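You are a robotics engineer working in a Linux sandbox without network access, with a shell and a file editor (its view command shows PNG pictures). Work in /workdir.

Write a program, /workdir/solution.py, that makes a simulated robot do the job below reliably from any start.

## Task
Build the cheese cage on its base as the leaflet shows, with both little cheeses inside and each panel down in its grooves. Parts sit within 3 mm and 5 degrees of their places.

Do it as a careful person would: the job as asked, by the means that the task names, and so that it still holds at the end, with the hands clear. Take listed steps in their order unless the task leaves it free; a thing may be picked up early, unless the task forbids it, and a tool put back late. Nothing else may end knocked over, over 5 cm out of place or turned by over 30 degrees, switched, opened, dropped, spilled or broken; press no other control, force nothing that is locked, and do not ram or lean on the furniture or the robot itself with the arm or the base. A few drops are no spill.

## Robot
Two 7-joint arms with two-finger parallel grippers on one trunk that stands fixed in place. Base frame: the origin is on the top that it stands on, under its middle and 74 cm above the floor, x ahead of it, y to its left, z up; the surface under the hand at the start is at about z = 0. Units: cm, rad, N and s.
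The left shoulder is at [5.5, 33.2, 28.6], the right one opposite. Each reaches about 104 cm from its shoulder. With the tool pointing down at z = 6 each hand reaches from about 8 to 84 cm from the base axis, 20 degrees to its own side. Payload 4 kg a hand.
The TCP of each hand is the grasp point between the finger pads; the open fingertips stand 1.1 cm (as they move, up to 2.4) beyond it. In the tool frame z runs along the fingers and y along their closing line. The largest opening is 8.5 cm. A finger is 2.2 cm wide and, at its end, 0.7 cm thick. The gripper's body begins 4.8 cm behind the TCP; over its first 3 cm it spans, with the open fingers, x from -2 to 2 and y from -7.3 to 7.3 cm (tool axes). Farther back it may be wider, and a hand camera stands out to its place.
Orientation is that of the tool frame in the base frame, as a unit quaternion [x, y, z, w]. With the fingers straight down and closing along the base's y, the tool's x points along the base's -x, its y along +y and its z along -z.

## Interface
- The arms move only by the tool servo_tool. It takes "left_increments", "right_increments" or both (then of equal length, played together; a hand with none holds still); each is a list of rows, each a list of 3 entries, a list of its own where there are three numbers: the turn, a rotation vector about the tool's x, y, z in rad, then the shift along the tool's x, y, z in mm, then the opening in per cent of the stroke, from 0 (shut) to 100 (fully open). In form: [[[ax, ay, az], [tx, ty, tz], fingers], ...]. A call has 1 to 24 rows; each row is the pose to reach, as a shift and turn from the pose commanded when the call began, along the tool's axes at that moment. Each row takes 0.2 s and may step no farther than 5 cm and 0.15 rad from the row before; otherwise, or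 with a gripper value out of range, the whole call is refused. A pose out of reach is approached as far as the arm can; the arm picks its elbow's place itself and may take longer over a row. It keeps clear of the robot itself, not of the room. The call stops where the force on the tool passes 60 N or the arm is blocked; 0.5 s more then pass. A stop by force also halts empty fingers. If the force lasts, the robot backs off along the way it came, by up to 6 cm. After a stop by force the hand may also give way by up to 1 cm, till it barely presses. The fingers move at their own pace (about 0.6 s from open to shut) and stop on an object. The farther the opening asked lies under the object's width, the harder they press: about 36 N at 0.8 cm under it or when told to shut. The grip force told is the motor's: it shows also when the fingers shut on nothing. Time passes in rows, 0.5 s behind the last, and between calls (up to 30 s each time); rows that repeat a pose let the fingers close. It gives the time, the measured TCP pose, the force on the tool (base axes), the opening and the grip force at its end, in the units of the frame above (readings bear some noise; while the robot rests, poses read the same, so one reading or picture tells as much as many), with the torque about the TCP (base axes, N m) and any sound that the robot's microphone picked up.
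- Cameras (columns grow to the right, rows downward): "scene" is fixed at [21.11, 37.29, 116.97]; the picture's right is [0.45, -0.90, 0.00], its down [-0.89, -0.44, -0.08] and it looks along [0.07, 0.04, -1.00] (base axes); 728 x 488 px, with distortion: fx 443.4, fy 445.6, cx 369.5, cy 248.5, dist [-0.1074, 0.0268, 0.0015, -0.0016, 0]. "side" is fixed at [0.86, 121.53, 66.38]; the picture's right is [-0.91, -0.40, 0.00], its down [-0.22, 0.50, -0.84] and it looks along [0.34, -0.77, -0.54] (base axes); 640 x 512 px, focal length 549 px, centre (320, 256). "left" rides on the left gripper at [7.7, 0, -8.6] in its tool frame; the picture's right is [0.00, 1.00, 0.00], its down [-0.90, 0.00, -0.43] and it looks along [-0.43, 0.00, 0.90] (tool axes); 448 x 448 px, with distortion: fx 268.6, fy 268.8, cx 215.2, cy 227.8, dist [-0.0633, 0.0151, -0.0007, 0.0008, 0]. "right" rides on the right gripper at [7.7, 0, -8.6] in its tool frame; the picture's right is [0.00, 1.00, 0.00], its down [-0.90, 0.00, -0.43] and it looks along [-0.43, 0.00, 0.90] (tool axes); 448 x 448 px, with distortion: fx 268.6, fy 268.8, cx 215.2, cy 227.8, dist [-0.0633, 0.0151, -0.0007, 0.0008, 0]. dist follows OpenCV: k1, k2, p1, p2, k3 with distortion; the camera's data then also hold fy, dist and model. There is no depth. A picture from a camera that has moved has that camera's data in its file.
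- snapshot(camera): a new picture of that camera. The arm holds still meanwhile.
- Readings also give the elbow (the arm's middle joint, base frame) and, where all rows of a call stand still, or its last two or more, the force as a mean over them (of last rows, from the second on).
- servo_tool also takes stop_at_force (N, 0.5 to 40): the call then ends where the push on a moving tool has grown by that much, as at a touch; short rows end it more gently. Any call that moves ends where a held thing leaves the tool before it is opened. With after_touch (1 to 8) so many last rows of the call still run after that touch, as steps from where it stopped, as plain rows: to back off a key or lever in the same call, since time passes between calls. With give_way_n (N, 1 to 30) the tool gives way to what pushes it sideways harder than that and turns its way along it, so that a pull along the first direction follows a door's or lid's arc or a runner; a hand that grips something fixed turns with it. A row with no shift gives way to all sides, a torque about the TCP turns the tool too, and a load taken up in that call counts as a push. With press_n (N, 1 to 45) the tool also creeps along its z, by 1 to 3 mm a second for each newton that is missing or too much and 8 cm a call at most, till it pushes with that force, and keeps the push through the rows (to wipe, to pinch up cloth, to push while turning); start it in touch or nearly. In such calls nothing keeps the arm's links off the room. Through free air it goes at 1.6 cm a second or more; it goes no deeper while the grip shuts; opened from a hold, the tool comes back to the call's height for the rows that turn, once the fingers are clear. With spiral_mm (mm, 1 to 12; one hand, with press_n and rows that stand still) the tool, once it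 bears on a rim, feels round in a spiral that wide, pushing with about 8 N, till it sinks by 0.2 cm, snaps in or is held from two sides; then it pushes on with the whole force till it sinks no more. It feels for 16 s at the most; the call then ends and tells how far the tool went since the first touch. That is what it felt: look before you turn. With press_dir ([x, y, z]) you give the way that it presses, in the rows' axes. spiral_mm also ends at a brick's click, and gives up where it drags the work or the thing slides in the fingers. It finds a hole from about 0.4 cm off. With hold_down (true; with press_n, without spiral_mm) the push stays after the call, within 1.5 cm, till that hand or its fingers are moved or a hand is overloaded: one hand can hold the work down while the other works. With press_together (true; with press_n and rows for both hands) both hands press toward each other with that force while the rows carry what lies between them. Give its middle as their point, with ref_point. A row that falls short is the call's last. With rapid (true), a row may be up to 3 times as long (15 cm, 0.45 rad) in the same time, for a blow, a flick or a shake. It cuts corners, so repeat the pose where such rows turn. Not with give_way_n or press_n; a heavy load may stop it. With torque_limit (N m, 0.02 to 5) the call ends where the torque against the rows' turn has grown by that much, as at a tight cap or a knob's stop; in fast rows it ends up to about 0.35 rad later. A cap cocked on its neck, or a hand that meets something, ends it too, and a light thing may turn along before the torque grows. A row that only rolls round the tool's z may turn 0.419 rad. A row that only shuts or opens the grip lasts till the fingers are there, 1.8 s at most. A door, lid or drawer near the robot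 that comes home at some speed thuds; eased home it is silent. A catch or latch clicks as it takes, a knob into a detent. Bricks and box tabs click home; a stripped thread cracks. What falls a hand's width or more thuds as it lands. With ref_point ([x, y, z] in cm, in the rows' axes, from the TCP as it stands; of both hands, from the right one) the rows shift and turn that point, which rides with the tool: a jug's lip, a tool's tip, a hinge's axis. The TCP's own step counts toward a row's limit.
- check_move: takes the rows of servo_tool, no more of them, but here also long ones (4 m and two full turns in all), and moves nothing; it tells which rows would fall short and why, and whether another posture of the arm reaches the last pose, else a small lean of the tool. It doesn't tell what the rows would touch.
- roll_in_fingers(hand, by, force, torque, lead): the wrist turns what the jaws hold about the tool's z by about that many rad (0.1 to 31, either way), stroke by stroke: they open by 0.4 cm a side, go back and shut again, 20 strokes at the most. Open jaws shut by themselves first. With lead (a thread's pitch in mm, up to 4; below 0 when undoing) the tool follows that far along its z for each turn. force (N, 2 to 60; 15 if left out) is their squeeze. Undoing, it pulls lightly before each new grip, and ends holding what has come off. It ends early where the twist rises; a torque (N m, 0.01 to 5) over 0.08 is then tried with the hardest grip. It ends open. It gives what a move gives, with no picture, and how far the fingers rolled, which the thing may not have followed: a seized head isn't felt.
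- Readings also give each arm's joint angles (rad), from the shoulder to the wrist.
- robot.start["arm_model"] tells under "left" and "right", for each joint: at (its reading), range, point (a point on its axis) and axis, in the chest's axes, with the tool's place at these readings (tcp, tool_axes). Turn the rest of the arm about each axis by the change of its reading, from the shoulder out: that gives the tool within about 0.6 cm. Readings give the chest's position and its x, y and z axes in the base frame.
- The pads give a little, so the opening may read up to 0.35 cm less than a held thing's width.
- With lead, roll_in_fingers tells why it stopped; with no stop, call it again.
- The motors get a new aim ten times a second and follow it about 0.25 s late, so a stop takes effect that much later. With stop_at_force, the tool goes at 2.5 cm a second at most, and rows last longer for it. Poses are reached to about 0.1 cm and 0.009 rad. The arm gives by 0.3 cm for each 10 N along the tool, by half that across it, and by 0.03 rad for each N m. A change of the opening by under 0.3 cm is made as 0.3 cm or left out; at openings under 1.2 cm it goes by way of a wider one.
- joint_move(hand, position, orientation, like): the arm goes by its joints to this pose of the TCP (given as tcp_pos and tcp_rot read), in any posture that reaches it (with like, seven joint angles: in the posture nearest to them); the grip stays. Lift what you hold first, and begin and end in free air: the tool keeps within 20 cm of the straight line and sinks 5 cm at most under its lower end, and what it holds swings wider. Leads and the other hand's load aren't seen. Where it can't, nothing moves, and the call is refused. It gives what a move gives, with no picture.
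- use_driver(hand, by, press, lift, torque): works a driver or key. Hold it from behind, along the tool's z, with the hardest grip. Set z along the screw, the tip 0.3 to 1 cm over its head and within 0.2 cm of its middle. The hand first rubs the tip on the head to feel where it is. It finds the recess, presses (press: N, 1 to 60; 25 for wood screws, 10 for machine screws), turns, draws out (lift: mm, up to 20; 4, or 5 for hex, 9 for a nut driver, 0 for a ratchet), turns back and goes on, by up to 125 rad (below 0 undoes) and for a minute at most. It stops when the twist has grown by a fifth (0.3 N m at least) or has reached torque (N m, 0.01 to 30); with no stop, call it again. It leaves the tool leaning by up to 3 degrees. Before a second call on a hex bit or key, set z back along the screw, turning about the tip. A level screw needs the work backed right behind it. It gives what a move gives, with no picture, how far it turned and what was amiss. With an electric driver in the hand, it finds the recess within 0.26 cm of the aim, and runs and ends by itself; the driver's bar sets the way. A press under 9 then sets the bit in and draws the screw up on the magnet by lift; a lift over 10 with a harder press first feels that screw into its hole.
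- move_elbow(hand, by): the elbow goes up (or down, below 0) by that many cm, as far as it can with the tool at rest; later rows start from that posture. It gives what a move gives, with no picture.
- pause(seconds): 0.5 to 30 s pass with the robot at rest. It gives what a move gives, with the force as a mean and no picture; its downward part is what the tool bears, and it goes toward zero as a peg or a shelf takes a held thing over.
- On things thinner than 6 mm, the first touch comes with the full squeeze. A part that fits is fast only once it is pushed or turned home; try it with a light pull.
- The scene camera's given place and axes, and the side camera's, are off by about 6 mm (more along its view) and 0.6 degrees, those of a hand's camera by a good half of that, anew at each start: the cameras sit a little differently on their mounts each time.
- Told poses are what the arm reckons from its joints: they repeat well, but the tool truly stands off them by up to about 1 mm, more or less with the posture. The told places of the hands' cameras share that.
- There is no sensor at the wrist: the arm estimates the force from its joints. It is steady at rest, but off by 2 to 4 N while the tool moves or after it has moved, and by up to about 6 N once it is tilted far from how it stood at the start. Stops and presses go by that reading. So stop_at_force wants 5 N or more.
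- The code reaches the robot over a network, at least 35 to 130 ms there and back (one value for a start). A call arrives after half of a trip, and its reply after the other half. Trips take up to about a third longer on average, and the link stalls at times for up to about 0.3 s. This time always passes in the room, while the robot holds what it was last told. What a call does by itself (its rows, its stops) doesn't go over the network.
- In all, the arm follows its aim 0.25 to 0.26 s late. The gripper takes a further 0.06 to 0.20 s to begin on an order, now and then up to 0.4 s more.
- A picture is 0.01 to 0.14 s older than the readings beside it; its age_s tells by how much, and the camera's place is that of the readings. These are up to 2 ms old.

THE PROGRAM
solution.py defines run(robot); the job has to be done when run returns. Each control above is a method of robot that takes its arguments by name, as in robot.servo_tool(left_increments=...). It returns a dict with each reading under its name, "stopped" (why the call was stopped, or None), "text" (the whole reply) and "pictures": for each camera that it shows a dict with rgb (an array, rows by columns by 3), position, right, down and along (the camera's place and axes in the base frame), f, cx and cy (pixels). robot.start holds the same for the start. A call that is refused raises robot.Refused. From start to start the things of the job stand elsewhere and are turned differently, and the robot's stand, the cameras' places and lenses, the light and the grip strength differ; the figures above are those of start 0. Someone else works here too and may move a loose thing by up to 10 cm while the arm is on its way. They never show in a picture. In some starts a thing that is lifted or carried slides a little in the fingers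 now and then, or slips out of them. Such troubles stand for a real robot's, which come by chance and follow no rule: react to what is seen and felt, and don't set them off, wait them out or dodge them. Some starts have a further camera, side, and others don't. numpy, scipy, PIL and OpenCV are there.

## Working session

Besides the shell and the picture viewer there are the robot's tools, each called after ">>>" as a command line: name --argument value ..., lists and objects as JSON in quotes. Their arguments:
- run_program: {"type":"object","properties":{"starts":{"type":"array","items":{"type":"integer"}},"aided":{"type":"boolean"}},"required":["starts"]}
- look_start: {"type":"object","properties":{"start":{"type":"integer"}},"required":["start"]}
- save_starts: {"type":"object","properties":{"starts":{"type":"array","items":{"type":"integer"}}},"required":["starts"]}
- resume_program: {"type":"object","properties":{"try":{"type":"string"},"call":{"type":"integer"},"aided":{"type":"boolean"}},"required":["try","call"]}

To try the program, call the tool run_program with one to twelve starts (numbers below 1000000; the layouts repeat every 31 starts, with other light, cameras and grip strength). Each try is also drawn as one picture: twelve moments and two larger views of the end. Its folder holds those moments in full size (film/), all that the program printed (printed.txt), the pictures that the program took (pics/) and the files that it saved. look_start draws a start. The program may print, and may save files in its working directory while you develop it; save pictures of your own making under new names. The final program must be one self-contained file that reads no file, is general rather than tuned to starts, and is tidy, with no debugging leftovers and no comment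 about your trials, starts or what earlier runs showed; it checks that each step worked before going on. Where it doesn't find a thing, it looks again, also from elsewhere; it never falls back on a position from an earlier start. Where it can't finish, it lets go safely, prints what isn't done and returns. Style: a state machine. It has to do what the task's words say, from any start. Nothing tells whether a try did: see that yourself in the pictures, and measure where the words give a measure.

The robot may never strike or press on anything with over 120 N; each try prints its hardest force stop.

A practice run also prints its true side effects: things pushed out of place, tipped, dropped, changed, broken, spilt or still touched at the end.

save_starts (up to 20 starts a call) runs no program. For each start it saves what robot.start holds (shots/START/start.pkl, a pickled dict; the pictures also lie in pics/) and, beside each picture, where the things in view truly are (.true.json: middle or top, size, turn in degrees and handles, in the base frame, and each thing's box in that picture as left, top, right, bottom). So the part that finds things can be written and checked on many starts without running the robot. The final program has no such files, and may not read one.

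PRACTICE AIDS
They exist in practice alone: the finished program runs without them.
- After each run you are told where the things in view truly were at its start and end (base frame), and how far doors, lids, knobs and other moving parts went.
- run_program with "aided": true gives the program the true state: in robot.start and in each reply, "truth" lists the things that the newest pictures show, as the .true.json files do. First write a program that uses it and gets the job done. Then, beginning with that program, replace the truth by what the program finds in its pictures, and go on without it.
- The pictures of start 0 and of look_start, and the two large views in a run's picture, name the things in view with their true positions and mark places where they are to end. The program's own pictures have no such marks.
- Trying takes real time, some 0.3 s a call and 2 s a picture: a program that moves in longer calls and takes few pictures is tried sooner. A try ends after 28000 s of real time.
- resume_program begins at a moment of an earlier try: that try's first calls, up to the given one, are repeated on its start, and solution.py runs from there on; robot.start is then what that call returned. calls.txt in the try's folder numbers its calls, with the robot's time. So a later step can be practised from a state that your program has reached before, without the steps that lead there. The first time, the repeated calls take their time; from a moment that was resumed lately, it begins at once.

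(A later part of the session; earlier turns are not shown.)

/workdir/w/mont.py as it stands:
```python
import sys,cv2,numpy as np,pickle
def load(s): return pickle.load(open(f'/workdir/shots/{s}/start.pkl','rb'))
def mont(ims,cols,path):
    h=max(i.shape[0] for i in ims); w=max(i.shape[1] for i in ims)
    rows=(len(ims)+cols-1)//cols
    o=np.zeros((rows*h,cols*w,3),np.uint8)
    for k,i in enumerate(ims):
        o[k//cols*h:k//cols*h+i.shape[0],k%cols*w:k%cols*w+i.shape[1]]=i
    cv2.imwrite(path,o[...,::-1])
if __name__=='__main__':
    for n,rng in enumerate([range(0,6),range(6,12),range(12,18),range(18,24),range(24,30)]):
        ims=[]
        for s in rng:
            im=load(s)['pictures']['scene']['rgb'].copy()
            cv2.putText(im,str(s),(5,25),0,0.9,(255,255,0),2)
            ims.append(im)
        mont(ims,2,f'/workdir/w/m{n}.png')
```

View /workdir/w/m0.png

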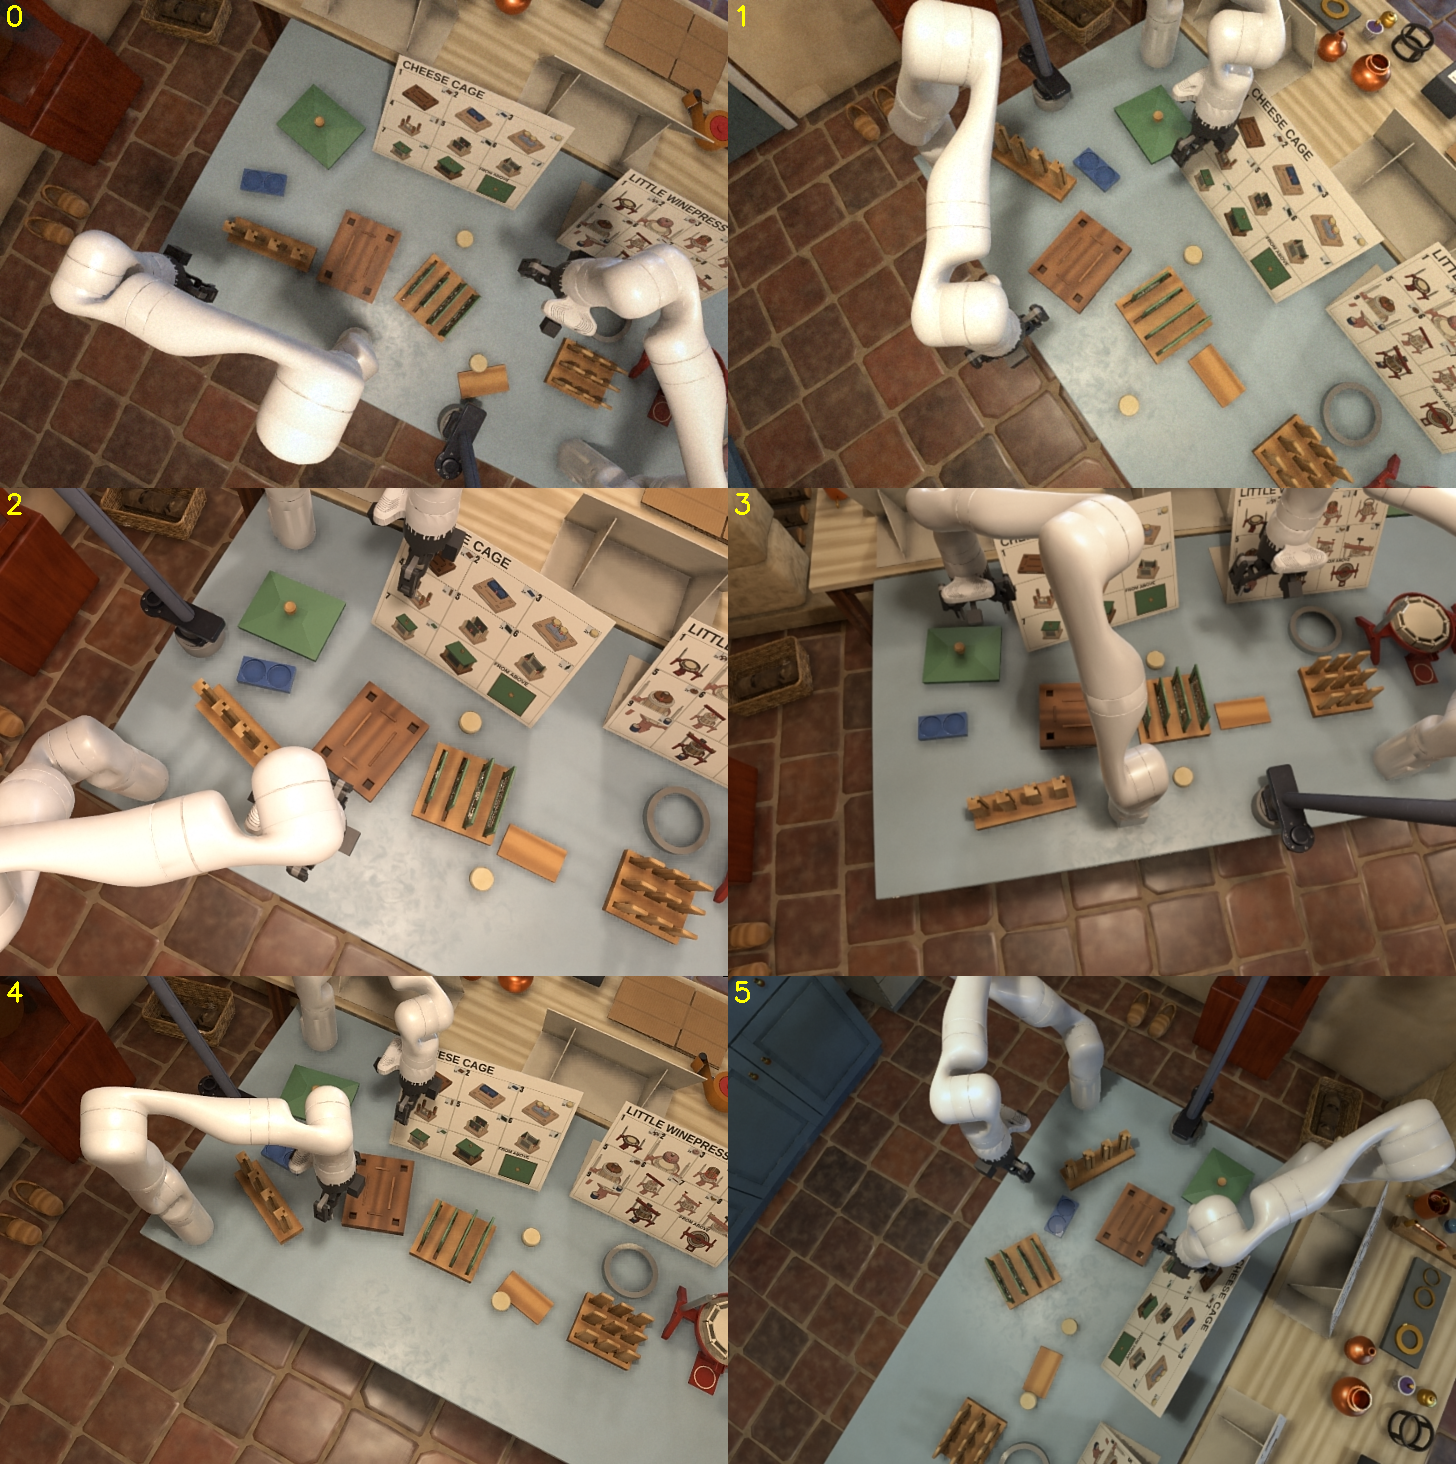

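View /workdir/w/b.png

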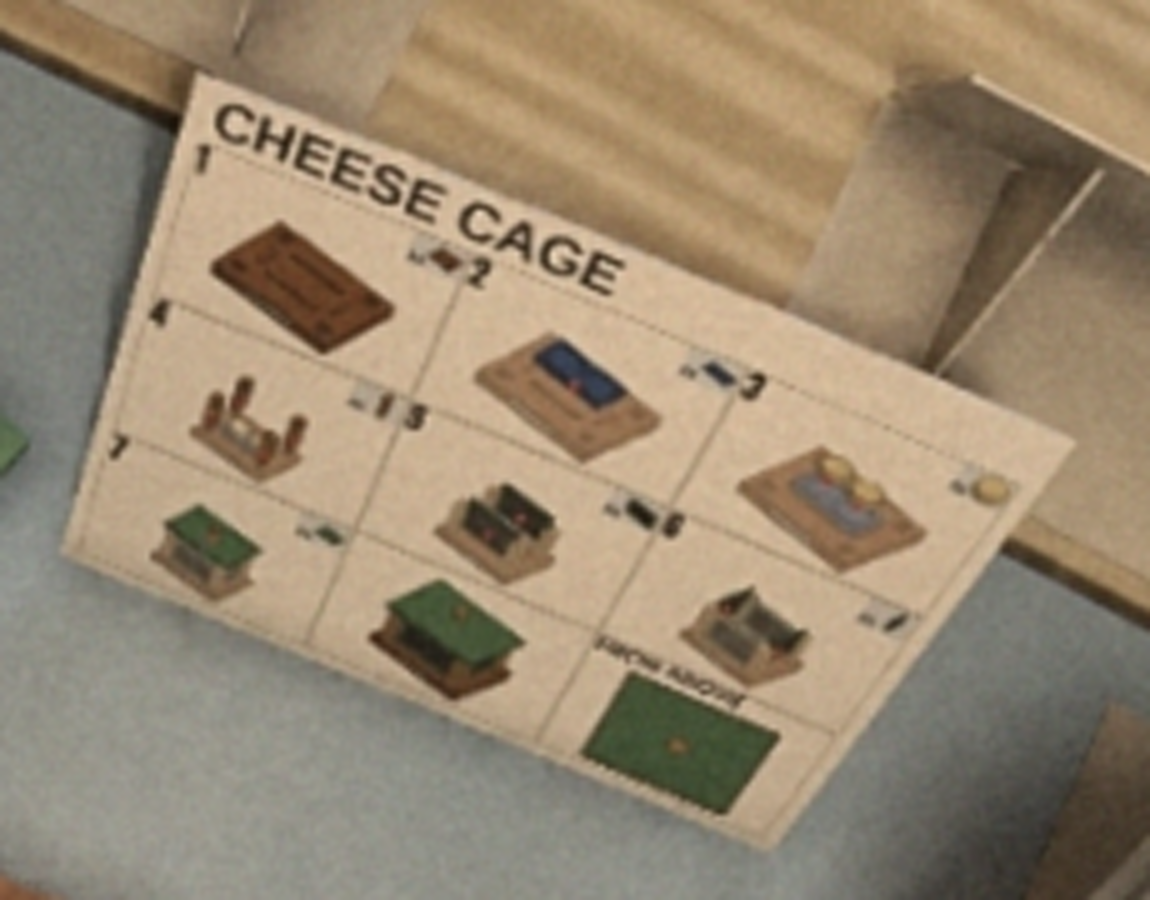

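View /workdir/w/m1.png

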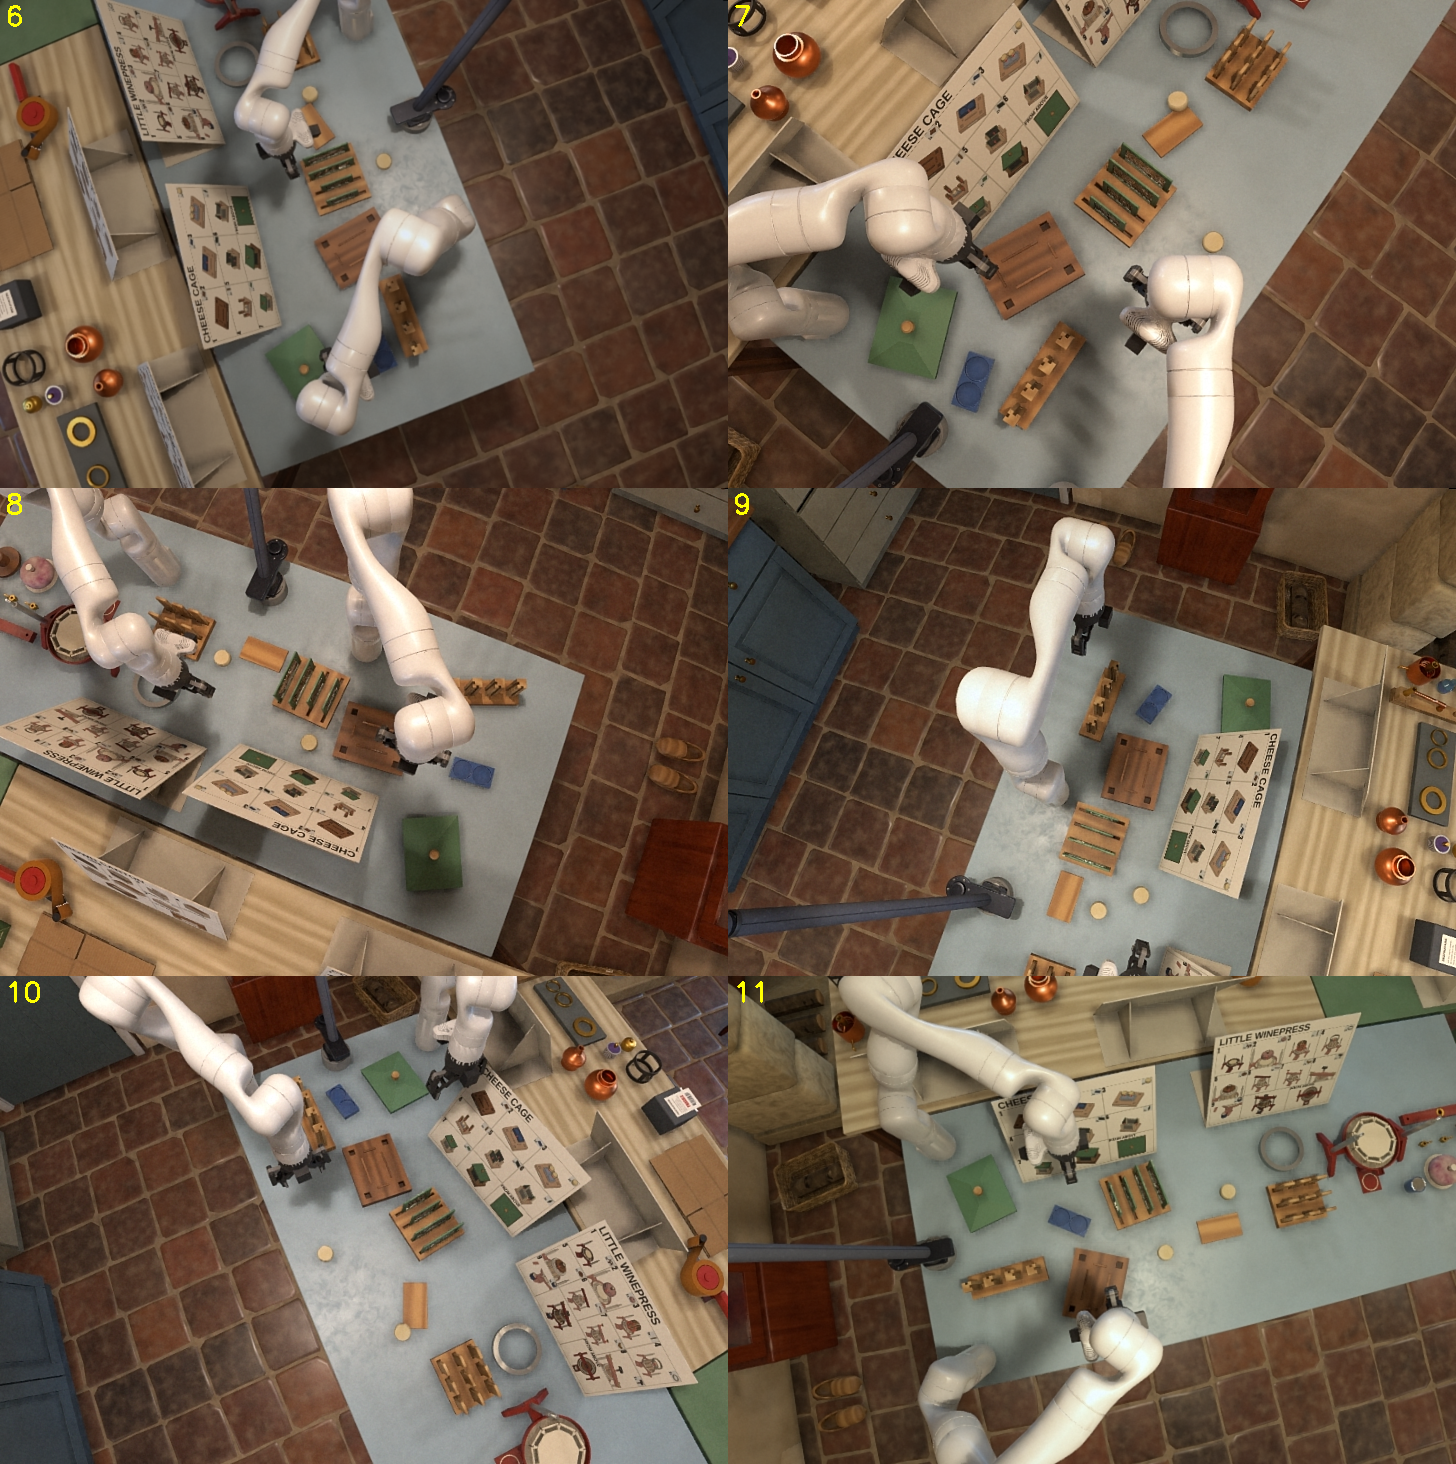

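View /workdir/w/m2.png

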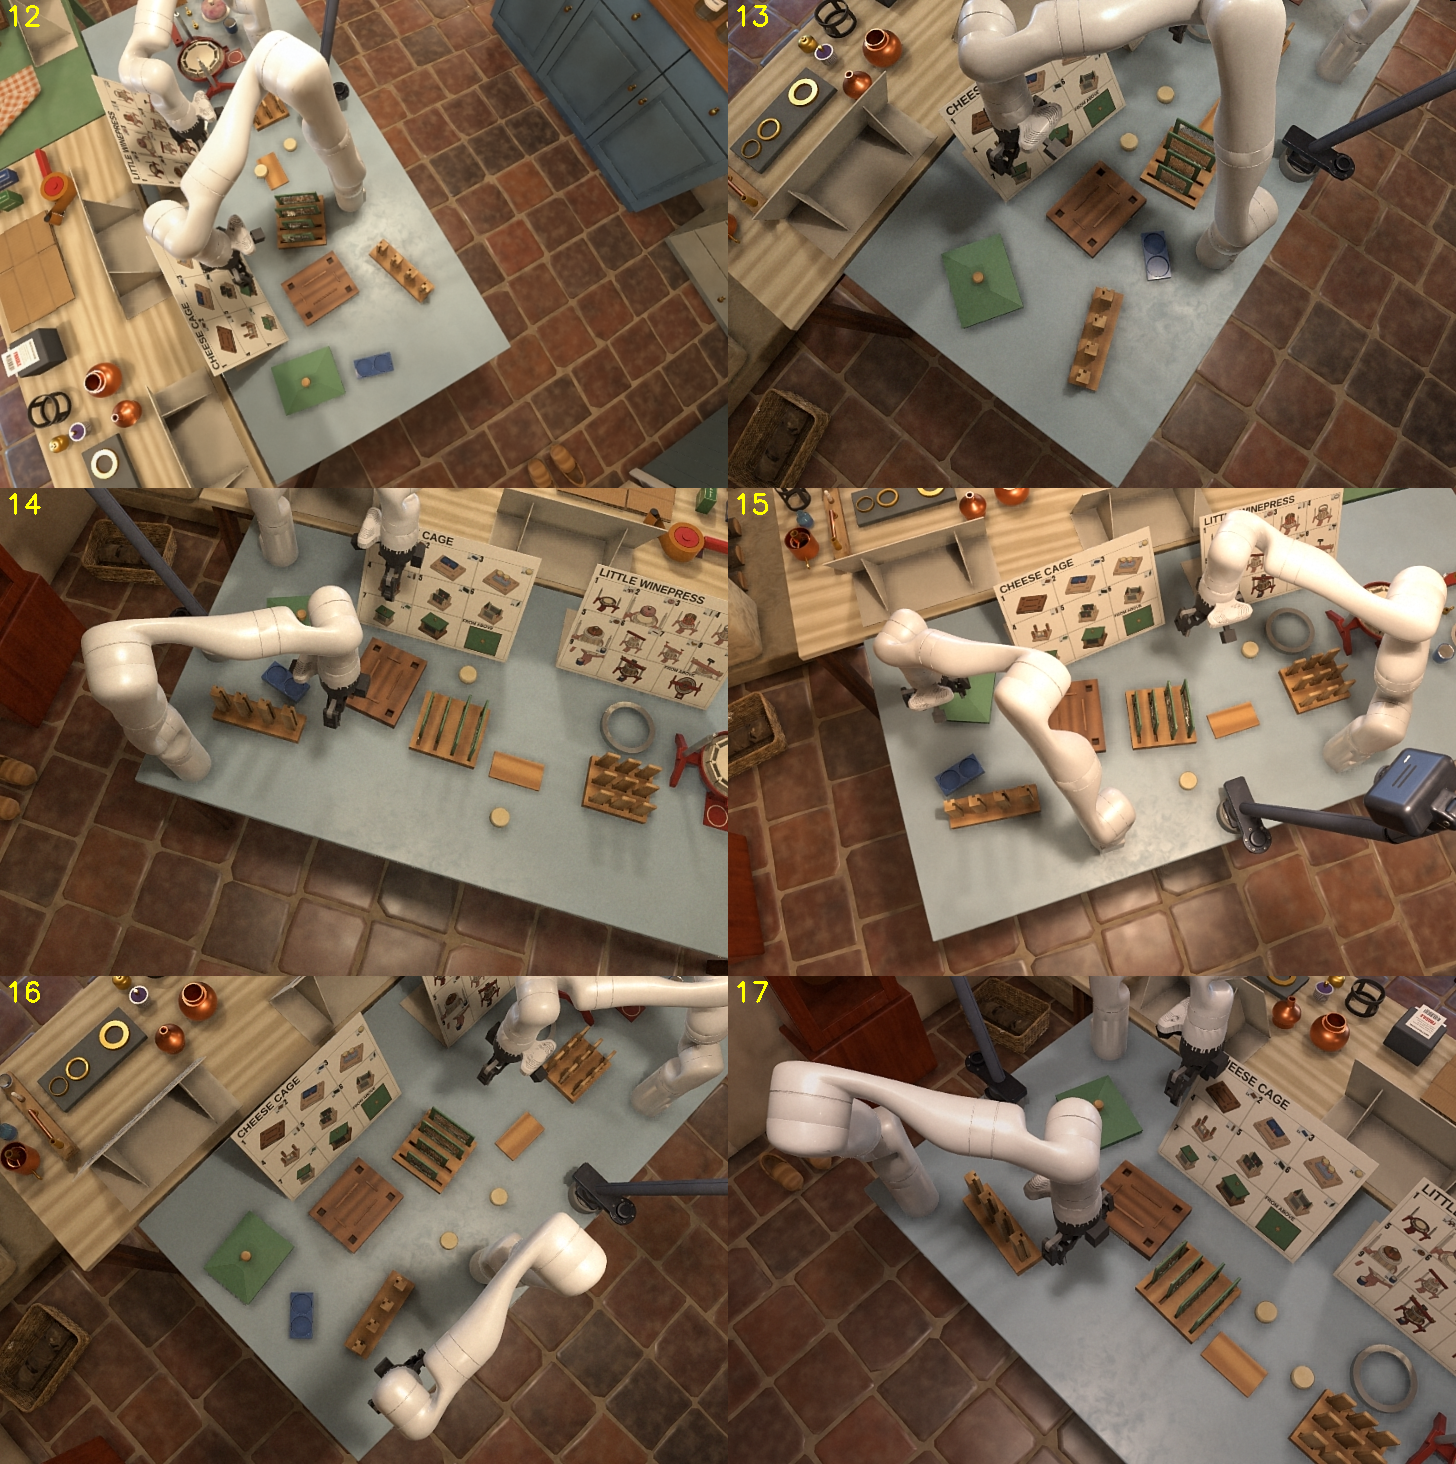

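```bash
cd /workdir; cat > w/tr.py <<'E'
import json,glob,pickle,numpy as np
def truth(s):
    out=[]
    for f in sorted(glob.glob(f'/workdir/shots/{s}/pics/*.true.json')):
        for t in json.load(open(f))['things']:
            if not any(o['name']==t['name'] and o['centre']==t['centre'] for o in out): out.append(t)
    return out
if __name__=='__main__':
    names=set()
    for s in range(40):
        T=truth(s); st=pickle.load(open(f'/workdir/shots/{s}/start.pkl','rb'))
        def g(n): return ' '.join(f"({t['centre'][0]:.0f},{t['centre'][1]:.0f},{t['yaw']:.0f}"+(f",T{t['tilt']}" if t['tilt'] else '')+")" for t in T if t['name']==n)
        print(s,'B',g('cheese cage base'),'D',g('draining block'),'C',g('little cheese'),'PH',g('post holder'),'NH',g('panel holder'),'R',g('cage roof'),'L',np.round(st['left_tcp_pos']),'R',np.round(st['right_tcp_pos']),'S' if 'side' in st['pictures'] else '-')
        for t in T: names.add((t['name'],tuple(t['size'])))
    for n in sorted(names): print(n)
E
python3 w/tr.py
```

```text
0 B (27,43,-176) D (33,75,108) C (44,20,76) (17,2,-36,T13) PH (19,65,-84) NH (27,19,-15) R (54,68,-104) L [ 7. 68. 34.] R [37.  7. 35.] S
1 B (44,-21,105) D (26,-3,-171) C (59,2,-99) (77,-31,145) PH  NH (66,-12,88) R (24,18,-6) L [45.  9. 26.] R [ 55. -42.  25.] S
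2 B (44,-5,-102) D (18,-2,14) C (62,8,-14) (76,-20,-14) PH (20,-15,-19) NH (66,-6,95) R (16,13,1) L [42. 19. 31.] R [ 47. -27.  31.] S
3 B (29,40,-97) D (32,74,-93) C (41,20,-111) (10,19,102) PH  NH  R (51,68,-98) L [46. 58. 25.] R [38.  3. 33.] S
4 B (43,-3,109) D (16,-5,-4) C (83,-14,-171,T13) (83,5,0) PH (19,-18,-27) NH (66,-5,91) R (15,15,9) L [45. 11. 26.] R [ 42. -18.  32.] S
5 B (35,1,-180) D (44,-19,-177) C (70,-0,92) (93,0,-60,T12) PH (24,-18,-30) NH (63,-20,60) R (11,18,-4) L [44. 14. 31.] R [ 46. -29.  34.] S
6 B (30,30,-171) D (34,60,-86) C (13,9,-44) (26,-18,24,T12) PH  NH (28,9,0) R (56,57,-77) L [44. 58. 33.] R [37.  4. 25.] S
7 B (42,4,-23) D (15,-2,-161) C (70,-26,69) (92,-0,52,T18) PH (25,-13,3) NH (67,-4,88) R (16,16,24) L [37.  9. 33.] R [ 50. -22.  30.] S
8 B (30,45,-85) D (29,74,-85) C (38,28,16) (25,-5,137) PH  NH  R (54,71,-156) L [34. 53. 35.] R [38.  1. 24.] S
9 B (27,46,-87) D (27,68,71) C (39,13,-169) (29,6,129) PH (12,63,-93) NH  R (55,77,-79) L [ 6. 68. 35.] R [38.  1. 31.] S
10 B (44,-5,-5) D (17,-5,10) C (91,-19,-8,T17) (62,-30,16) PH (20,-17,-1) NH (66,1,97) R (17,14,7) L [43. 16. 31.] R [ 47. -27.  26.] S
11 B (44,-20,66) D (40,1,-35) C (89,-1,-12) (66,-14,-9) PH (19,-12,3) NH (61,4,98) R (16,15,-77) L [44. 12. 26.] R [ 47. -27.  31.] S
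12 B (29,55,5) D (26,84,164) C (15,5,101) (28,9,95) PH  NH  R (46,79,-9) L [41. 44. 32.] R [37.  7. 25.] S
13 B (36,41,-97) D (17,43,-47) C (40,4,-76) (40,21,21) PH  NH (24,19,5) R (48,72,-35) L [47. 49. 34.] R [37.  6. 33.] S
14 B (45,2,-100) D (21,-5,-20) C (82,-24,-97) (66,11,95) PH (18,-17,1) NH (65,-6,89) R (19,13,20) L [44. 12. 33.] R [ 42. -19.  33.] S
15 B (38,32,-12) D (32,65,-74) C (12,9,86) (42,-21,25) PH (21,58,-97) NH (31,10,-12) R (56,57,158) L [44. 61. 25.] R [38.  0. 35.] S
16 B (42,46,94) D (31,76,135) C (18,35,107) (17,18,-130) PH  NH (37,21,8) R (52,76,97) L [ 6. 68. 34.] R [37.  4. 30.] S
17 B (45,1,4) D (19,-6,22) C (82,2,22) (96,-4,-109) PH (26,-24,-8) NH (67,-6,88) R (20,14,-20) L [43. 17. 30.] R [ 50. -22.  28.] S
18 B (26,33,168) D (34,54,85) C (37,8,-72) (37,-16,156) PH (17,58,-104) NH (22,9,0) R (55,62,-18) L [17. 66. 32.] R [38.  2. 29.] S
19 B (26,30,-14) D (34,64,-99) C (13,-9,12,T14) (29,-15,67) PH (21,58,-101) NH (28,8,0) R (50,58,-112) L [21. 78. 29.] R [37.  4. 31.] S
20 B (44,3,-107) D (14,-6,-32) C (45,-27,67) (86,-1,-136) PH (27,-21,17) NH (66,-17,89) R (21,10,-5) L [44. 14. 34.] R [ 38. -27.  33.] S
21 B (29,48,-178) D (30,78,-92) C (45,40,-132) (41,27,-121) PH  NH  R (50,72,178) L [44. 60. 25.] R [38.  1. 25.] S
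22 B (44,-12,-2) D (14,-3,172) C (89,-21,50) (71,-23,-17) PH (15,-14,-6) NH (66,-5,100) R (20,17,-9) L [45.  8. 30.] R [ 37. -27.  34.] S
23 B (45,-14,-82) D (27,-3,5) C (86,-25,84) (75,-2,-84) PH  NH (65,-17,87) R (24,16,25) L [45.  7. 35.] R [ 45. -39.  32.] S
24 B (34,41,-99) D (33,69,-71) C (13,8,-154) (32,4,-93) PH  NH (32,19,5) R (64,60,-91) L [42. 45. 35.] R [37.  5. 26.] S
25 B (44,-10,-79) D (17,-4,1) C (63,4,-151) (93,-18,172,T13) PH (20,-14,10) NH (65,-17,72) R (20,15,29) L [45.  9. 27.] R [ 48. -25.  25.] S
26 B (34,38,-173) D (30,62,-63) C (24,4,-149,T18) (44,2,-51) PH  NH (23,18,3) R (52,66,-37) L [39. 46. 31.] R [37.  6. 31.] S
27 B (26,31,-19) D (38,54,-76) C (12,-9,113) (33,-17,0) PH  NH (25,9,-4) R (62,58,-14) L [42. 62. 28.] R [37.  7. 22.] S
28 B (20,61,-12) D (22,79,-91) C (25,22,78) (8,10,-96) PH  NH  R (44,84,-105) L [41. 55. 32.] R [38.  0. 27.] S
29 B (33,30,177) D (16,46,-95) C (16,-9,-88,T17) (15,18,-101) PH (28,55,-91) NH (33,10,-6) R (46,59,-70) L [46. 49. 32.] R [37.  4. 26.] S
30 B (43,-9,-93) D (16,-3,2) C (82,4,-54,T21) (95,-16,-112) PH (21,-16,16) NH (64,-8,93) R (22,14,27) L [43. 15. 32.] R [ 42. -18.  30.] S
31 B (27,43,-176) D (33,75,108) C (44,20,76) (17,2,-36,T13) PH (19,65,-84) NH (27,19,-15) R (54,68,-104) L [21. 78. 30.] R [37.  5. 26.] S
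32 B (44,-21,105) D (26,-3,-171) C (59,2,-99) (77,-31,145) PH (16,-16,19) NH (66,-12,88) R (24,18,-6) L [44. 13. 31.] R [ 44. -32.  27.] S
33 B (44,-5,-102) D (18,-2,14) C (62,8,-14) (76,-20,-14) PH (20,-15,-19) NH (66,-6,95) R (16,13,1) L [42. 20. 33.] R [ 42. -19.  32.] S
34 B (29,40,-97) D (32,74,-93) C (41,20,-111) (10,19,102) PH  NH  R (51,68,-98) L [47. 59. 28.] R [37.  4. 32.] S
35 B (43,-3,109) D (16,-5,-4) C (83,-14,-171,T13) (83,5,0) PH (19,-18,-27) NH (66,-5,91) R (15,15,9) L [44. 14. 30.] R [ 42. -19.  35.] S
36 B (35,1,-180) D (44,-19,-177) C (70,-0,92) (93,0,-60,T12) PH (24,-18,-30) NH (63,-20,60) R (11,18,-4) L [43. 16. 27.] R [ 46. -29.  25.] S
37 B (30,30,-171) D (34,60,-86) C (13,9,-44) (26,-18,24,T12) PH (24,53,-90) NH (28,9,0) R (56,57,-77) L [44. 61. 31.] R [38.  2. 27.] S
38 B (42,4,-23) D (15,-2,-161) C (70,-26,69) (92,-0,52,T18) PH (25,-13,3) NH (67,-4,88) R (16,16,24) L [44. 13. 30.] R [ 42. -19.  35.] S
39 B (30,45,-85) D (29,74,-85) C (38,28,16) (25,-5,137) PH  NH  R (54,71,-156) L [40. 43. 35.] R [38.  3. 26.] S
('cage roof', (19.4, 15.4, 5.3))
('cheese cage base', (20.0, 16.0, 3.1))
('draining block', (11.8, 5.9, 1.8))
('grooved post', (2.6, 2.6, 11.7))
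('leaflet', (42.0, 19.3, 26.5))
('little cheese', (4.8, 4.8, 2.1))
('long gauze panel', (13.4, 0.6, 9.9))
('oak stave', (3.4, 0.9, 9.4))
('panel holder', (16.0, 17.0, 2.2))
('post holder', (23.0, 7.0, 2.4))
('short gauze panel', (9.4, 0.6, 9.9))
('small beech board', (13.0, 7.0, 0.8))
('steel hoop', (14.3, 14.3, 1.9))
```

>>> look_start --start 2

```text
clock: 0.0
left_tcp_pos: [42.03, 18.68, 30.74]
left_tcp_rot: [0.0, 1.0, 0.0, 0.0]
left_contact_force: [0.0, 0.0, 0.0]
left_ft_torque: [0.0, 0.0, 0.0]
left_width: 8.53
left_gripper_force: 0.0
left_joint angles: [-0.347, 0.34, -0.986, 1.607, 0.29, 1.349, 2.466]
left_elbow: [18.49, 38.41, 68.41]
right_tcp_pos: [47.39, -26.71, 30.97]
right_tcp_rot: [0.002, 1.0, 0.0, 0.001]
right_contact_force: [0.0, 0.0, 0.0]
right_ft_torque: [0.0, 0.0, 0.0]
right_width: 8.53
right_gripper_force: 0.0
right_joint angles: [-0.644, 0.614, -1.379, 1.504, 0.604, 1.515, 2.407]
right_elbow: [24.3, -48.1, 63.3]
chest position: [0.01, -0.01, 28.61]
chest axes: [[1.0, -0.0002, 0.0], [0.0002, 1.0, 0.0], [0.0, 0.0, 1.0]]
pictures: runs/003_start2/pics/000_scene.png, runs/003_start2/pics/000_right.png, runs/003_start2/pics/000_left.png, runs/003_start2/pics/000_side.png
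```

```bash
cd /workdir; python3 - <<'E'
import sys; sys.path.insert(0,'w')
from tr import *
for s in range(40):
    st=pickle.load(open(f'/workdir/shots/{s}/start.pkl','rb'))
    T=truth(s)
    print(s, st['chest position'], np.round(st['arm_model']['left']['point'][0],1), np.round(st['arm_model']['right']['point'][0],1), np.round(st['left_joint angles'],1), np.round(st['right_joint angles'],1), [(t['centre'],t['yaw']) for t in T if t['name']=='leaflet'], st['pictures']['scene']['position'].round(), round(st['pictures']['scene']['f']), round(st['pictures']['left']['f']), round(st['pictures']['right']['f']))
E
```

```text
0 [0.01, -0.01, 28.57] [  6.   33.  -12.8] [  6.  -33.  -12.8] [-1.2  0.1  0.4  1.7 -0.   1.4 -1.5] [ 0.9  0.5  0.   1.1 -0.   1.6  2.2] [] [ 21.  37. 117.] 443 269 269
1 [0.0, -0.01, 28.58] [  6.   33.  -12.8] [  6.  -33.  -12.8] [ 0.2  0.4 -0.5  1.5  0.2  1.2  2.4] [ 0.4  0.6  0.9  1.4 -0.5  1.4 -2.6] [([59.6, 22.5, 13.3], -5.0)] [ 69. -33. 105.] 444 269 269
2 [0.01, -0.01, 28.61] [  6.   33.  -12.8] [  6.  -33.  -12.8] [-0.3  0.3 -1.   1.6  0.3  1.3  2.5] [-0.6  0.6 -1.4  1.5  0.6  1.5  2.4] [([54.6, 25.6, 13.3], -9.0)] [ 56. -29. 110.] 537 269 269
3 [0.01, 0.01, 28.58] [  6.   33.  -12.8] [  6.  -33.  -12.8] [-0.2  0.5  0.5  1.5 -0.2  1.2 -2.4] [ 0.9  0.4  0.   1.3 -0.   1.5  2.3] [([61.9, 32.3, 13.3], -80.0)] [-14.  43. 110.] 488 269 269
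4 [-0.01, -0.0, 28.58] [  6.   33.  -12.8] [  6.  -33.  -12.8] [ 0.2  0.4 -0.5  1.5  0.2  1.2  2.4] [-0.2  0.3 -0.8  1.6  0.2  1.4  2.5] [([58.4, 24.1, 13.3], 8.0)] [ 69. -55. 143.] 590 269 269
5 [-0.01, -0.02, 28.58] [  6.   33.  -12.8] [  6.  -33.  -12.8] [ 0.1  0.3 -0.5  1.5  0.2  1.4  2.5] [-0.7  0.5 -1.4  1.5  0.5  1.6  2.5] [([54.7, 22.9, 13.3], -2.0)] [ 63.   4. 123.] 416 269 269
6 [-0.0, -0.01, 28.59] [  6.   33.  -12.8] [  6.  -33.  -12.8] [-0.2  0.4  0.6  1.4 -0.2  1.5 -2.4] [ 0.8  0.5 -0.   1.4  0.   1.2  2.3] [([65.4, 21.0, 13.3], -96.0)] [ 29.  40. 157.] 543 269 269
7 [0.0, 0.0, 28.59] [  6.   33.  -12.8] [  6.  -33.  -12.8] [ 0.4  0.2 -0.4  1.5  0.1  1.4  2.4] [-0.4  0.5 -1.   1.4  0.5  1.4  2.5] [([58.0, 27.3, 13.3], 1.0)] [ 39. -17. 124.] 554 269 269
8 [-0.01, -0.02, 28.59] [  6.   33.  -12.8] [  6.  -33.  -12.8] [-0.3  0.1  0.4  1.6 -0.   1.4 -2.5] [ 0.8  0.4 -0.   1.5  0.   1.2  2.3] [] [ 46.  48. 123.] 440 269 269
9 [0.03, 0.0, 28.61] [  6.   33.  -12.8] [  6.  -33.  -12.8] [-1.5  0.1  0.1  1.6 -0.   1.4 -1.6] [ 0.8  0.4  0.   1.4 -0.   1.4  2.3] [] [ 23.  24. 121.] 405 269 269
10 [-0.01, -0.01, 28.58] [  6.   33.  -12.8] [  6.  -33.  -12.8] [-0.   0.3 -0.6  1.5  0.2  1.3  2.5] [-0.5  0.5 -1.   1.6  0.4  1.3  2.6] [([58.3, 28.8, 13.3], 11.0)] [ 86. -26. 113.] 387 269 269
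11 [-0.02, 0.01, 28.58] [  6.   33.  -12.8] [  6.  -33.  -12.8] [ 0.   0.4 -0.7  1.6  0.3  1.2  2.4] [-0.6  0.6 -1.3  1.5  0.6  1.5  2.5] [([49.8, 25.3, 13.3], 0.0)] [ 47. -16. 120.] 404 269 269
12 [0.0, 0.0, 28.58] [  6.   33.  -12.8] [  6.  -33.  -12.8] [ 0.1  0.2  0.5  1.7 -0.1  1.3 -2.7] [ 0.9  0.5  0.   1.4 -0.   1.3  2.2] [([56.1, 44.1, 13.3], -87.0)] [ 21.  72. 118.] 361 269 269
13 [-0.01, 0.0, 28.58] [  6.   33.  -12.8] [  6.  -33.  -12.8] [ 0.3  0.4  1.   1.4 -0.3  1.5 -2.4] [ 0.9  0.5  0.   1.2 -0.   1.5  2.3] [([60.9, 30.6, 13.3], -103.0)] [ 12.  72. 112.] 469 269 269
14 [-0.0, -0.0, 28.58] [  6.   33.  -12.8] [  6.  -33.  -12.8] [ 0.2  0.3 -0.4  1.4  0.1  1.4  2.5] [-0.3  0.3 -0.8  1.6  0.2  1.4  2.5] [([53.9, 27.0, 13.3], 0.0)] [ 61. -62. 143.] 598 269 269
15 [-0.0, -0.01, 28.6] [  6.   33.  -12.8] [  6.  -33.  -12.8] [-0.4  0.4  0.3  1.5 -0.1  1.2 -2.4] [ 0.8  0.4  0.   1.3 -0.   1.5  2.3] [] [-14.  42. 152.] 598 269 269
16 [0.02, 0.0, 28.58] [  6.   33.  -12.8] [  6.  -33.  -12.8] [-1.5  0.1  0.1  1.7 -0.   1.4 -1.6] [ 0.9  0.4  0.   1.3 -0.   1.4  2.3] [] [ 21.  60. 152.] 580 269 269
17 [-0.0, 0.02, 28.57] [  6.   33.  -12.8] [  6.  -33.  -12.8] [-0.   0.3 -0.6  1.6  0.2  1.3  2.5] [-0.4  0.6 -1.1  1.5  0.5  1.4  2.4] [([58.9, 25.8, 13.3], 0.0)] [ 77. -46. 115.] 549 269 269
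18 [-0.01, -0.01, 28.57] [  6.   33.  -12.8] [  6.  -33.  -12.8] [-0.9  0.1  0.4  1.7 -0.   1.3 -1.8] [ 0.8  0.4 -0.   1.4  0.   1.3  2.3] [] [ 22.  18. 123.] 445 269 269
19 [-0.01, -0.01, 28.58] [  6.   33.  -12.8] [  6.  -33.  -12.8] [-1.   0.4  0.4  1.4 -0.2  1.3 -1.8] [ 0.9  0.4  0.   1.3 -0.   1.4  2.3] [([59.5, 16.8, 13.3], -70.0)] [ 26.  16. 122.] 471 269 269
20 [0.0, -0.01, 28.57] [  6.   33.  -12.8] [  6.  -33.  -12.8] [-0.1  0.4 -0.8  1.4  0.2  1.5  2.4] [ 2.1 -0.6  1.3  1.8  0.5  1.5  2.3] [([52.0, 31.7, 13.3], 1.0)] [ 77. -33. 110.] 527 269 269
21 [-0.0, -0.02, 28.57] [  6.   33.  -12.8] [  6.  -33.  -12.8] [-0.4  0.4  0.3  1.5 -0.1  1.2 -2.4] [ 0.8  0.4 -0.   1.5  0.   1.2  2.3] [([60.2, 39.8, 13.3], -89.0)] [ 60.  38. 148.] 588 269 269
22 [0.01, -0.0, 28.59] [  6.   33.  -12.8] [  6.  -33.  -12.8] [ 0.3  0.4 -0.4  1.4  0.2  1.4  2.4] [ 2.1 -0.6  1.3  1.8  0.5  1.6  2.3] [([57.4, 27.9, 13.3], 9.0)] [ 84. -29. 112.] 387 269 269
23 [-0.01, 0.01, 28.57] [  6.   33.  -12.8] [  6.  -33.  -12.8] [ 0.3  0.4 -0.4  1.2  0.2  1.5  2.4] [ 0.7  0.3  1.2  1.6 -0.3  1.4 -2.6] [([64.0, 15.4, 13.3], 8.0)] [ 63. -43. 113.] 394 269 269
24 [-0.01, -0.0, 28.58] [  6.   33.  -12.8] [  6.  -33.  -12.8] [ 0.5  0.2  1.   1.6 -0.2  1.4 -2.6] [ 0.9  0.5 -0.   1.4  0.   1.3  2.3] [([56.2, 25.9, 13.3], -90.0)] [ 21.  67. 112.] 528 269 269
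25 [-0.0, -0.01, 28.58] [  6.   33.  -12.8] [  6.  -33.  -12.8] [ 0.2  0.4 -0.5  1.5  0.2  1.3  2.4] [-0.5  0.5 -1.   1.6  0.5  1.3  2.5] [([56.8, 29.1, 13.3], 10.0)] [ 86. -25. 113.] 444 269 269
26 [0.01, -0.02, 28.58] [  6.   33.  -12.8] [  6.  -33.  -12.8] [ 0.5  0.2  1.   1.8 -0.1  1.3 -2.6] [ 0.9  0.5  0.   1.2 -0.   1.4  2.3] [([57.8, 29.0, 13.3], -94.0)] [ 38.  40. 118.] 400 269 269
27 [0.01, -0.0, 28.58] [  6.   33.  -12.8] [  6.  -33.  -12.8] [-0.5  0.4  0.3  1.5 -0.1  1.3 -2.4] [ 0.9  0.5  0.   1.4 -0.   1.2  2.2] [([59.6, 16.0, 13.3], -76.0)] [ 31.   6. 124.] 488 269 269
28 [0.01, -0.01, 28.59] [  6.   33.  -12.8] [  6.  -33.  -12.8] [-0.2  0.3  0.5  1.6 -0.1  1.4 -2.4] [ 0.8  0.4 -0.   1.5  0.   1.3  2.3] [([54.9, -4.0, 13.3], -90.0)] [ 12.  61. 123.] 364 269 269
29 [-0.0, -0.0, 28.59] [  6.   33.  -12.8] [  6.  -33.  -12.8] [ 0.   0.3  0.6  1.5 -0.2  1.4 -2.6] [ 0.9  0.5 -0.   1.4  0.   1.3  2.3] [] [ 52.  51. 147.] 472 269 269
30 [0.01, 0.0, 28.56] [  6.   33.  -12.8] [  6.  -33.  -12.8] [-0.1  0.3 -0.7  1.5  0.2  1.4  2.5] [-0.2  0.3 -0.8  1.6  0.2  1.3  2.5] [([64.6, 20.9, 13.3], -3.0)] [ 59. -34. 116.] 540 269 269
31 [-0.01, 0.0, 28.57] [  6.   33.  -12.8] [  6.  -33.  -12.8] [-1.   0.4  0.4  1.4 -0.2  1.4 -1.8] [ 0.9  0.5  0.   1.4 -0.   1.3  2.3] [] [ -5.  38. 148.] 598 269 269
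32 [0.0, -0.01, 28.58] [  6.   33.  -12.8] [  6.  -33.  -12.8] [ 0.1  0.4 -0.5  1.5  0.2  1.4  2.5] [-0.9  0.7 -1.6  1.7  0.8  1.5  2.3] [([59.6, 22.5, 13.3], -5.0)] [ 64. -32. 106.] 452 269 269
33 [-0.0, 0.01, 28.59] [  6.   33.  -12.8] [  6.  -33.  -12.8] [-0.1  0.2 -0.6  1.6  0.1  1.4  2.7] [-0.3  0.3 -0.9  1.6  0.2  1.4  2.6] [([54.6, 25.6, 13.3], -9.0)] [ 50.  -1. 112.] 523 269 269
34 [-0.0, 0.0, 28.57] [  6.   33.  -12.8] [  6.  -33.  -12.8] [-0.3  0.5  0.5  1.4 -0.2  1.3 -2.4] [ 0.9  0.4  0.1  1.3 -0.   1.5  2.3] [([61.9, 32.3, 13.3], -80.0)] [ 12.  29. 115.] 518 269 269
35 [-0.0, 0.01, 28.57] [  6.   33.  -12.8] [  6.  -33.  -12.8] [-0.   0.4 -0.7  1.5  0.2  1.3  2.5] [-0.4  0.3 -1.   1.5  0.3  1.5  2.5] [([58.4, 24.1, 13.3], 8.0)] [ 55. -54. 146.] 598 269 269
36 [-0.01, 0.0, 28.59] [  6.   33.  -12.8] [  6.  -33.  -12.8] [-0.1  0.4 -0.7  1.6  0.2  1.2  2.5] [-0.8  0.8 -1.5  1.7  0.8  1.4  2.3] [([54.7, 22.9, 13.3], -2.0)] [ 34. -50. 153.] 598 269 269
37 [0.01, 0.01, 28.59] [  6.   33.  -12.8] [  6.  -33.  -12.8] [-0.3  0.4  0.5  1.4 -0.2  1.4 -2.3] [ 0.8  0.4  0.   1.4 -0.   1.3  2.3] [] [ -8.  48. 152.] 598 269 269
38 [-0.0, -0.0, 28.59] [  6.   33.  -12.8] [  6.  -33.  -12.8] [ 0.1  0.4 -0.6  1.5  0.2  1.4  2.5] [-0.4  0.3 -1.1  1.5  0.3  1.5  2.5] [([58.0, 27.3, 13.3], 1.0)] [ 33.   7. 122.] 380 269 269
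39 [-0.01, 0.01, 28.59] [  6.   33.  -12.8] [  6.  -33.  -12.8] [ 0.2  0.1  0.5  1.6 -0.   1.4 -2.8] [0.8 0.4 0.  1.4 0.  1.2 2.3] [] [ 36.  27. 124.] 459 269 269
```

```bash
cd /workdir; python3 -c "
import cv2,numpy as np
ims=[cv2.imread(f'runs/003_start2/pics/000_{c}.png')[...,::-1] for c in ['scene','side','left','right']]
import sys; sys.path.insert(0,'w')
from mont import mont
mont(ims,2,'w/a.png')
"
```

```text
(no output)
```

View /workdir/w/a.png

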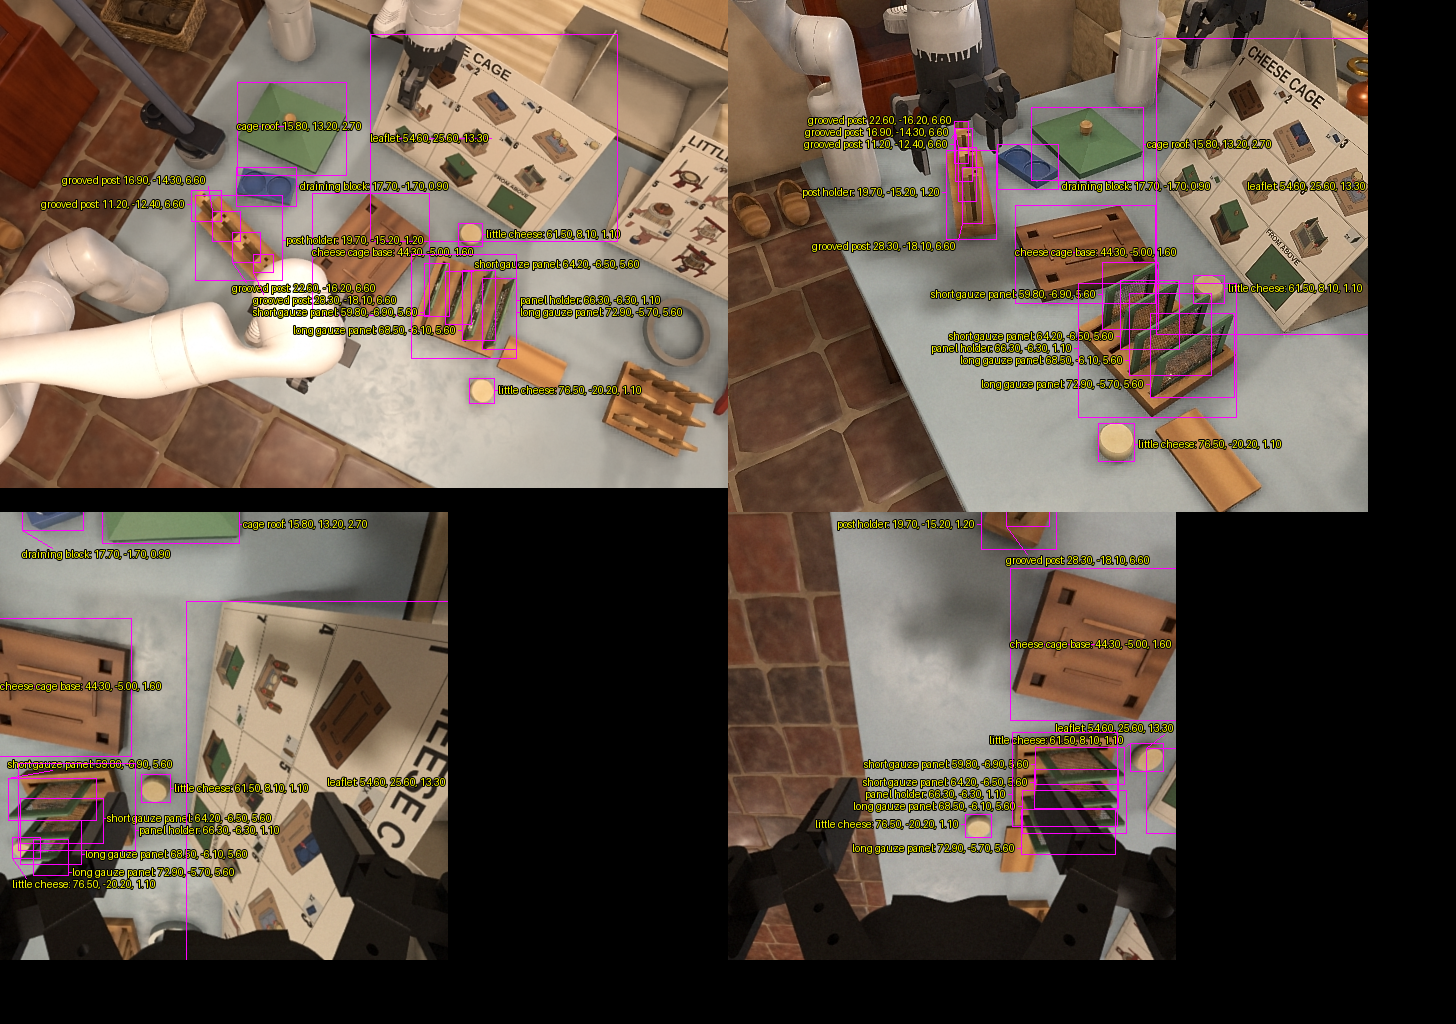

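```bash
cd /workdir; cat > w/lib0.py <<'E'
import numpy as np, pickle, math
from scipy.spatial.transform import Rotation as Rot
def down(yaw, pitch=0.0):
    R0=np.diag([-1.,1.,-1.])
    return Rot.from_euler('z',yaw).as_matrix()@R0@Rot.from_euler('y',pitch).as_matrix()
class Arm:
    def __init__(s,robot,hand):
        s.r=robot; s.h=hand; s.last=robot.start; s.grip=100
    def pose(s):
        return np.array(s.last[s.h+'_tcp_pos'],float), Rot.from_quat(s.last[s.h+'_tcp_rot']).as_matrix()
    def call(s,rows,**kw):
        s.last=s.r.servo_tool(**{s.h+'_increments':rows},**kw)
        if s.last['stopped']: print('STOP',s.last['stopped'])
        return s.last
    def go(s,p,R=None,grip=None,step=4.5,**kw):
        if grip is not None: s.grip=grip
        p0,R0=s.pose()
        if R is None: R=R0
        d=R0.T@(np.array(p,float)-p0); w=Rot.from_matrix(R0.T@R).as_rotvec()
        n=max(1,math.ceil(np.linalg.norm(d)/step),math.ceil(np.linalg.norm(w)/0.14))
        k=min(n,24)
        rows=[[list(map(float,w*i/n)),list(map(float,d*10*i/n)),s.grip] for i in range(1,k+1)]
        s.call(rows,**kw)
        if k<n and not s.last['stopped']: s.go(p,R,step=step,**kw)
        return s.last
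    def look(s,target,dist,yaw,pitch=0.0):
        R=down(yaw,pitch)
        a=R@np.array([-0.43,0,0.903]); c=np.array(target)-a*dist
        s.go(c-R@np.array([7.7,0,-8.6]),R)
E
cat w/lib0.py > solution.py; cat >> solution.py <<'E'
def run(robot):
    out=[]
    A=Arm(robot,'right')
    def snap(name,cam='right'):
        r=robot.snapshot(camera=cam); out.append((name,r)); print(name,r['text'][:600].replace('\n',' | '), list(r['pictures']))
    r=A.go([42,-10,31],down(0)); print(r['text']); print(list(r['pictures']), r.keys())
    A.look([44.3,-5,2.5],26,0); snap('base')
    A.look([44.3,-5,2.5],20,0,0.3); snap('base2')
    A.go([44,-5,25],down(0))
    A.look([28.3,-18.1,10],21,0,0.0); snap('post')
    A.look([22,-16,12],20,0,0.4); snap('post2')
    A.go([30,-14,25],down(0))
    A.go([44,-5,25],down(0))
    A.look([62,-6.5,8],22,0,-0.2); snap('panels')
    A.look([66,-6.5,10],22,0,0.3); snap('panels2')
    A.go([50,-5,30],down(0))
    A.go([50,-5,30],down(1.57))
    pickle.dump(out,open('out.pkl','wb'))
E
```

```text
(no output)
```

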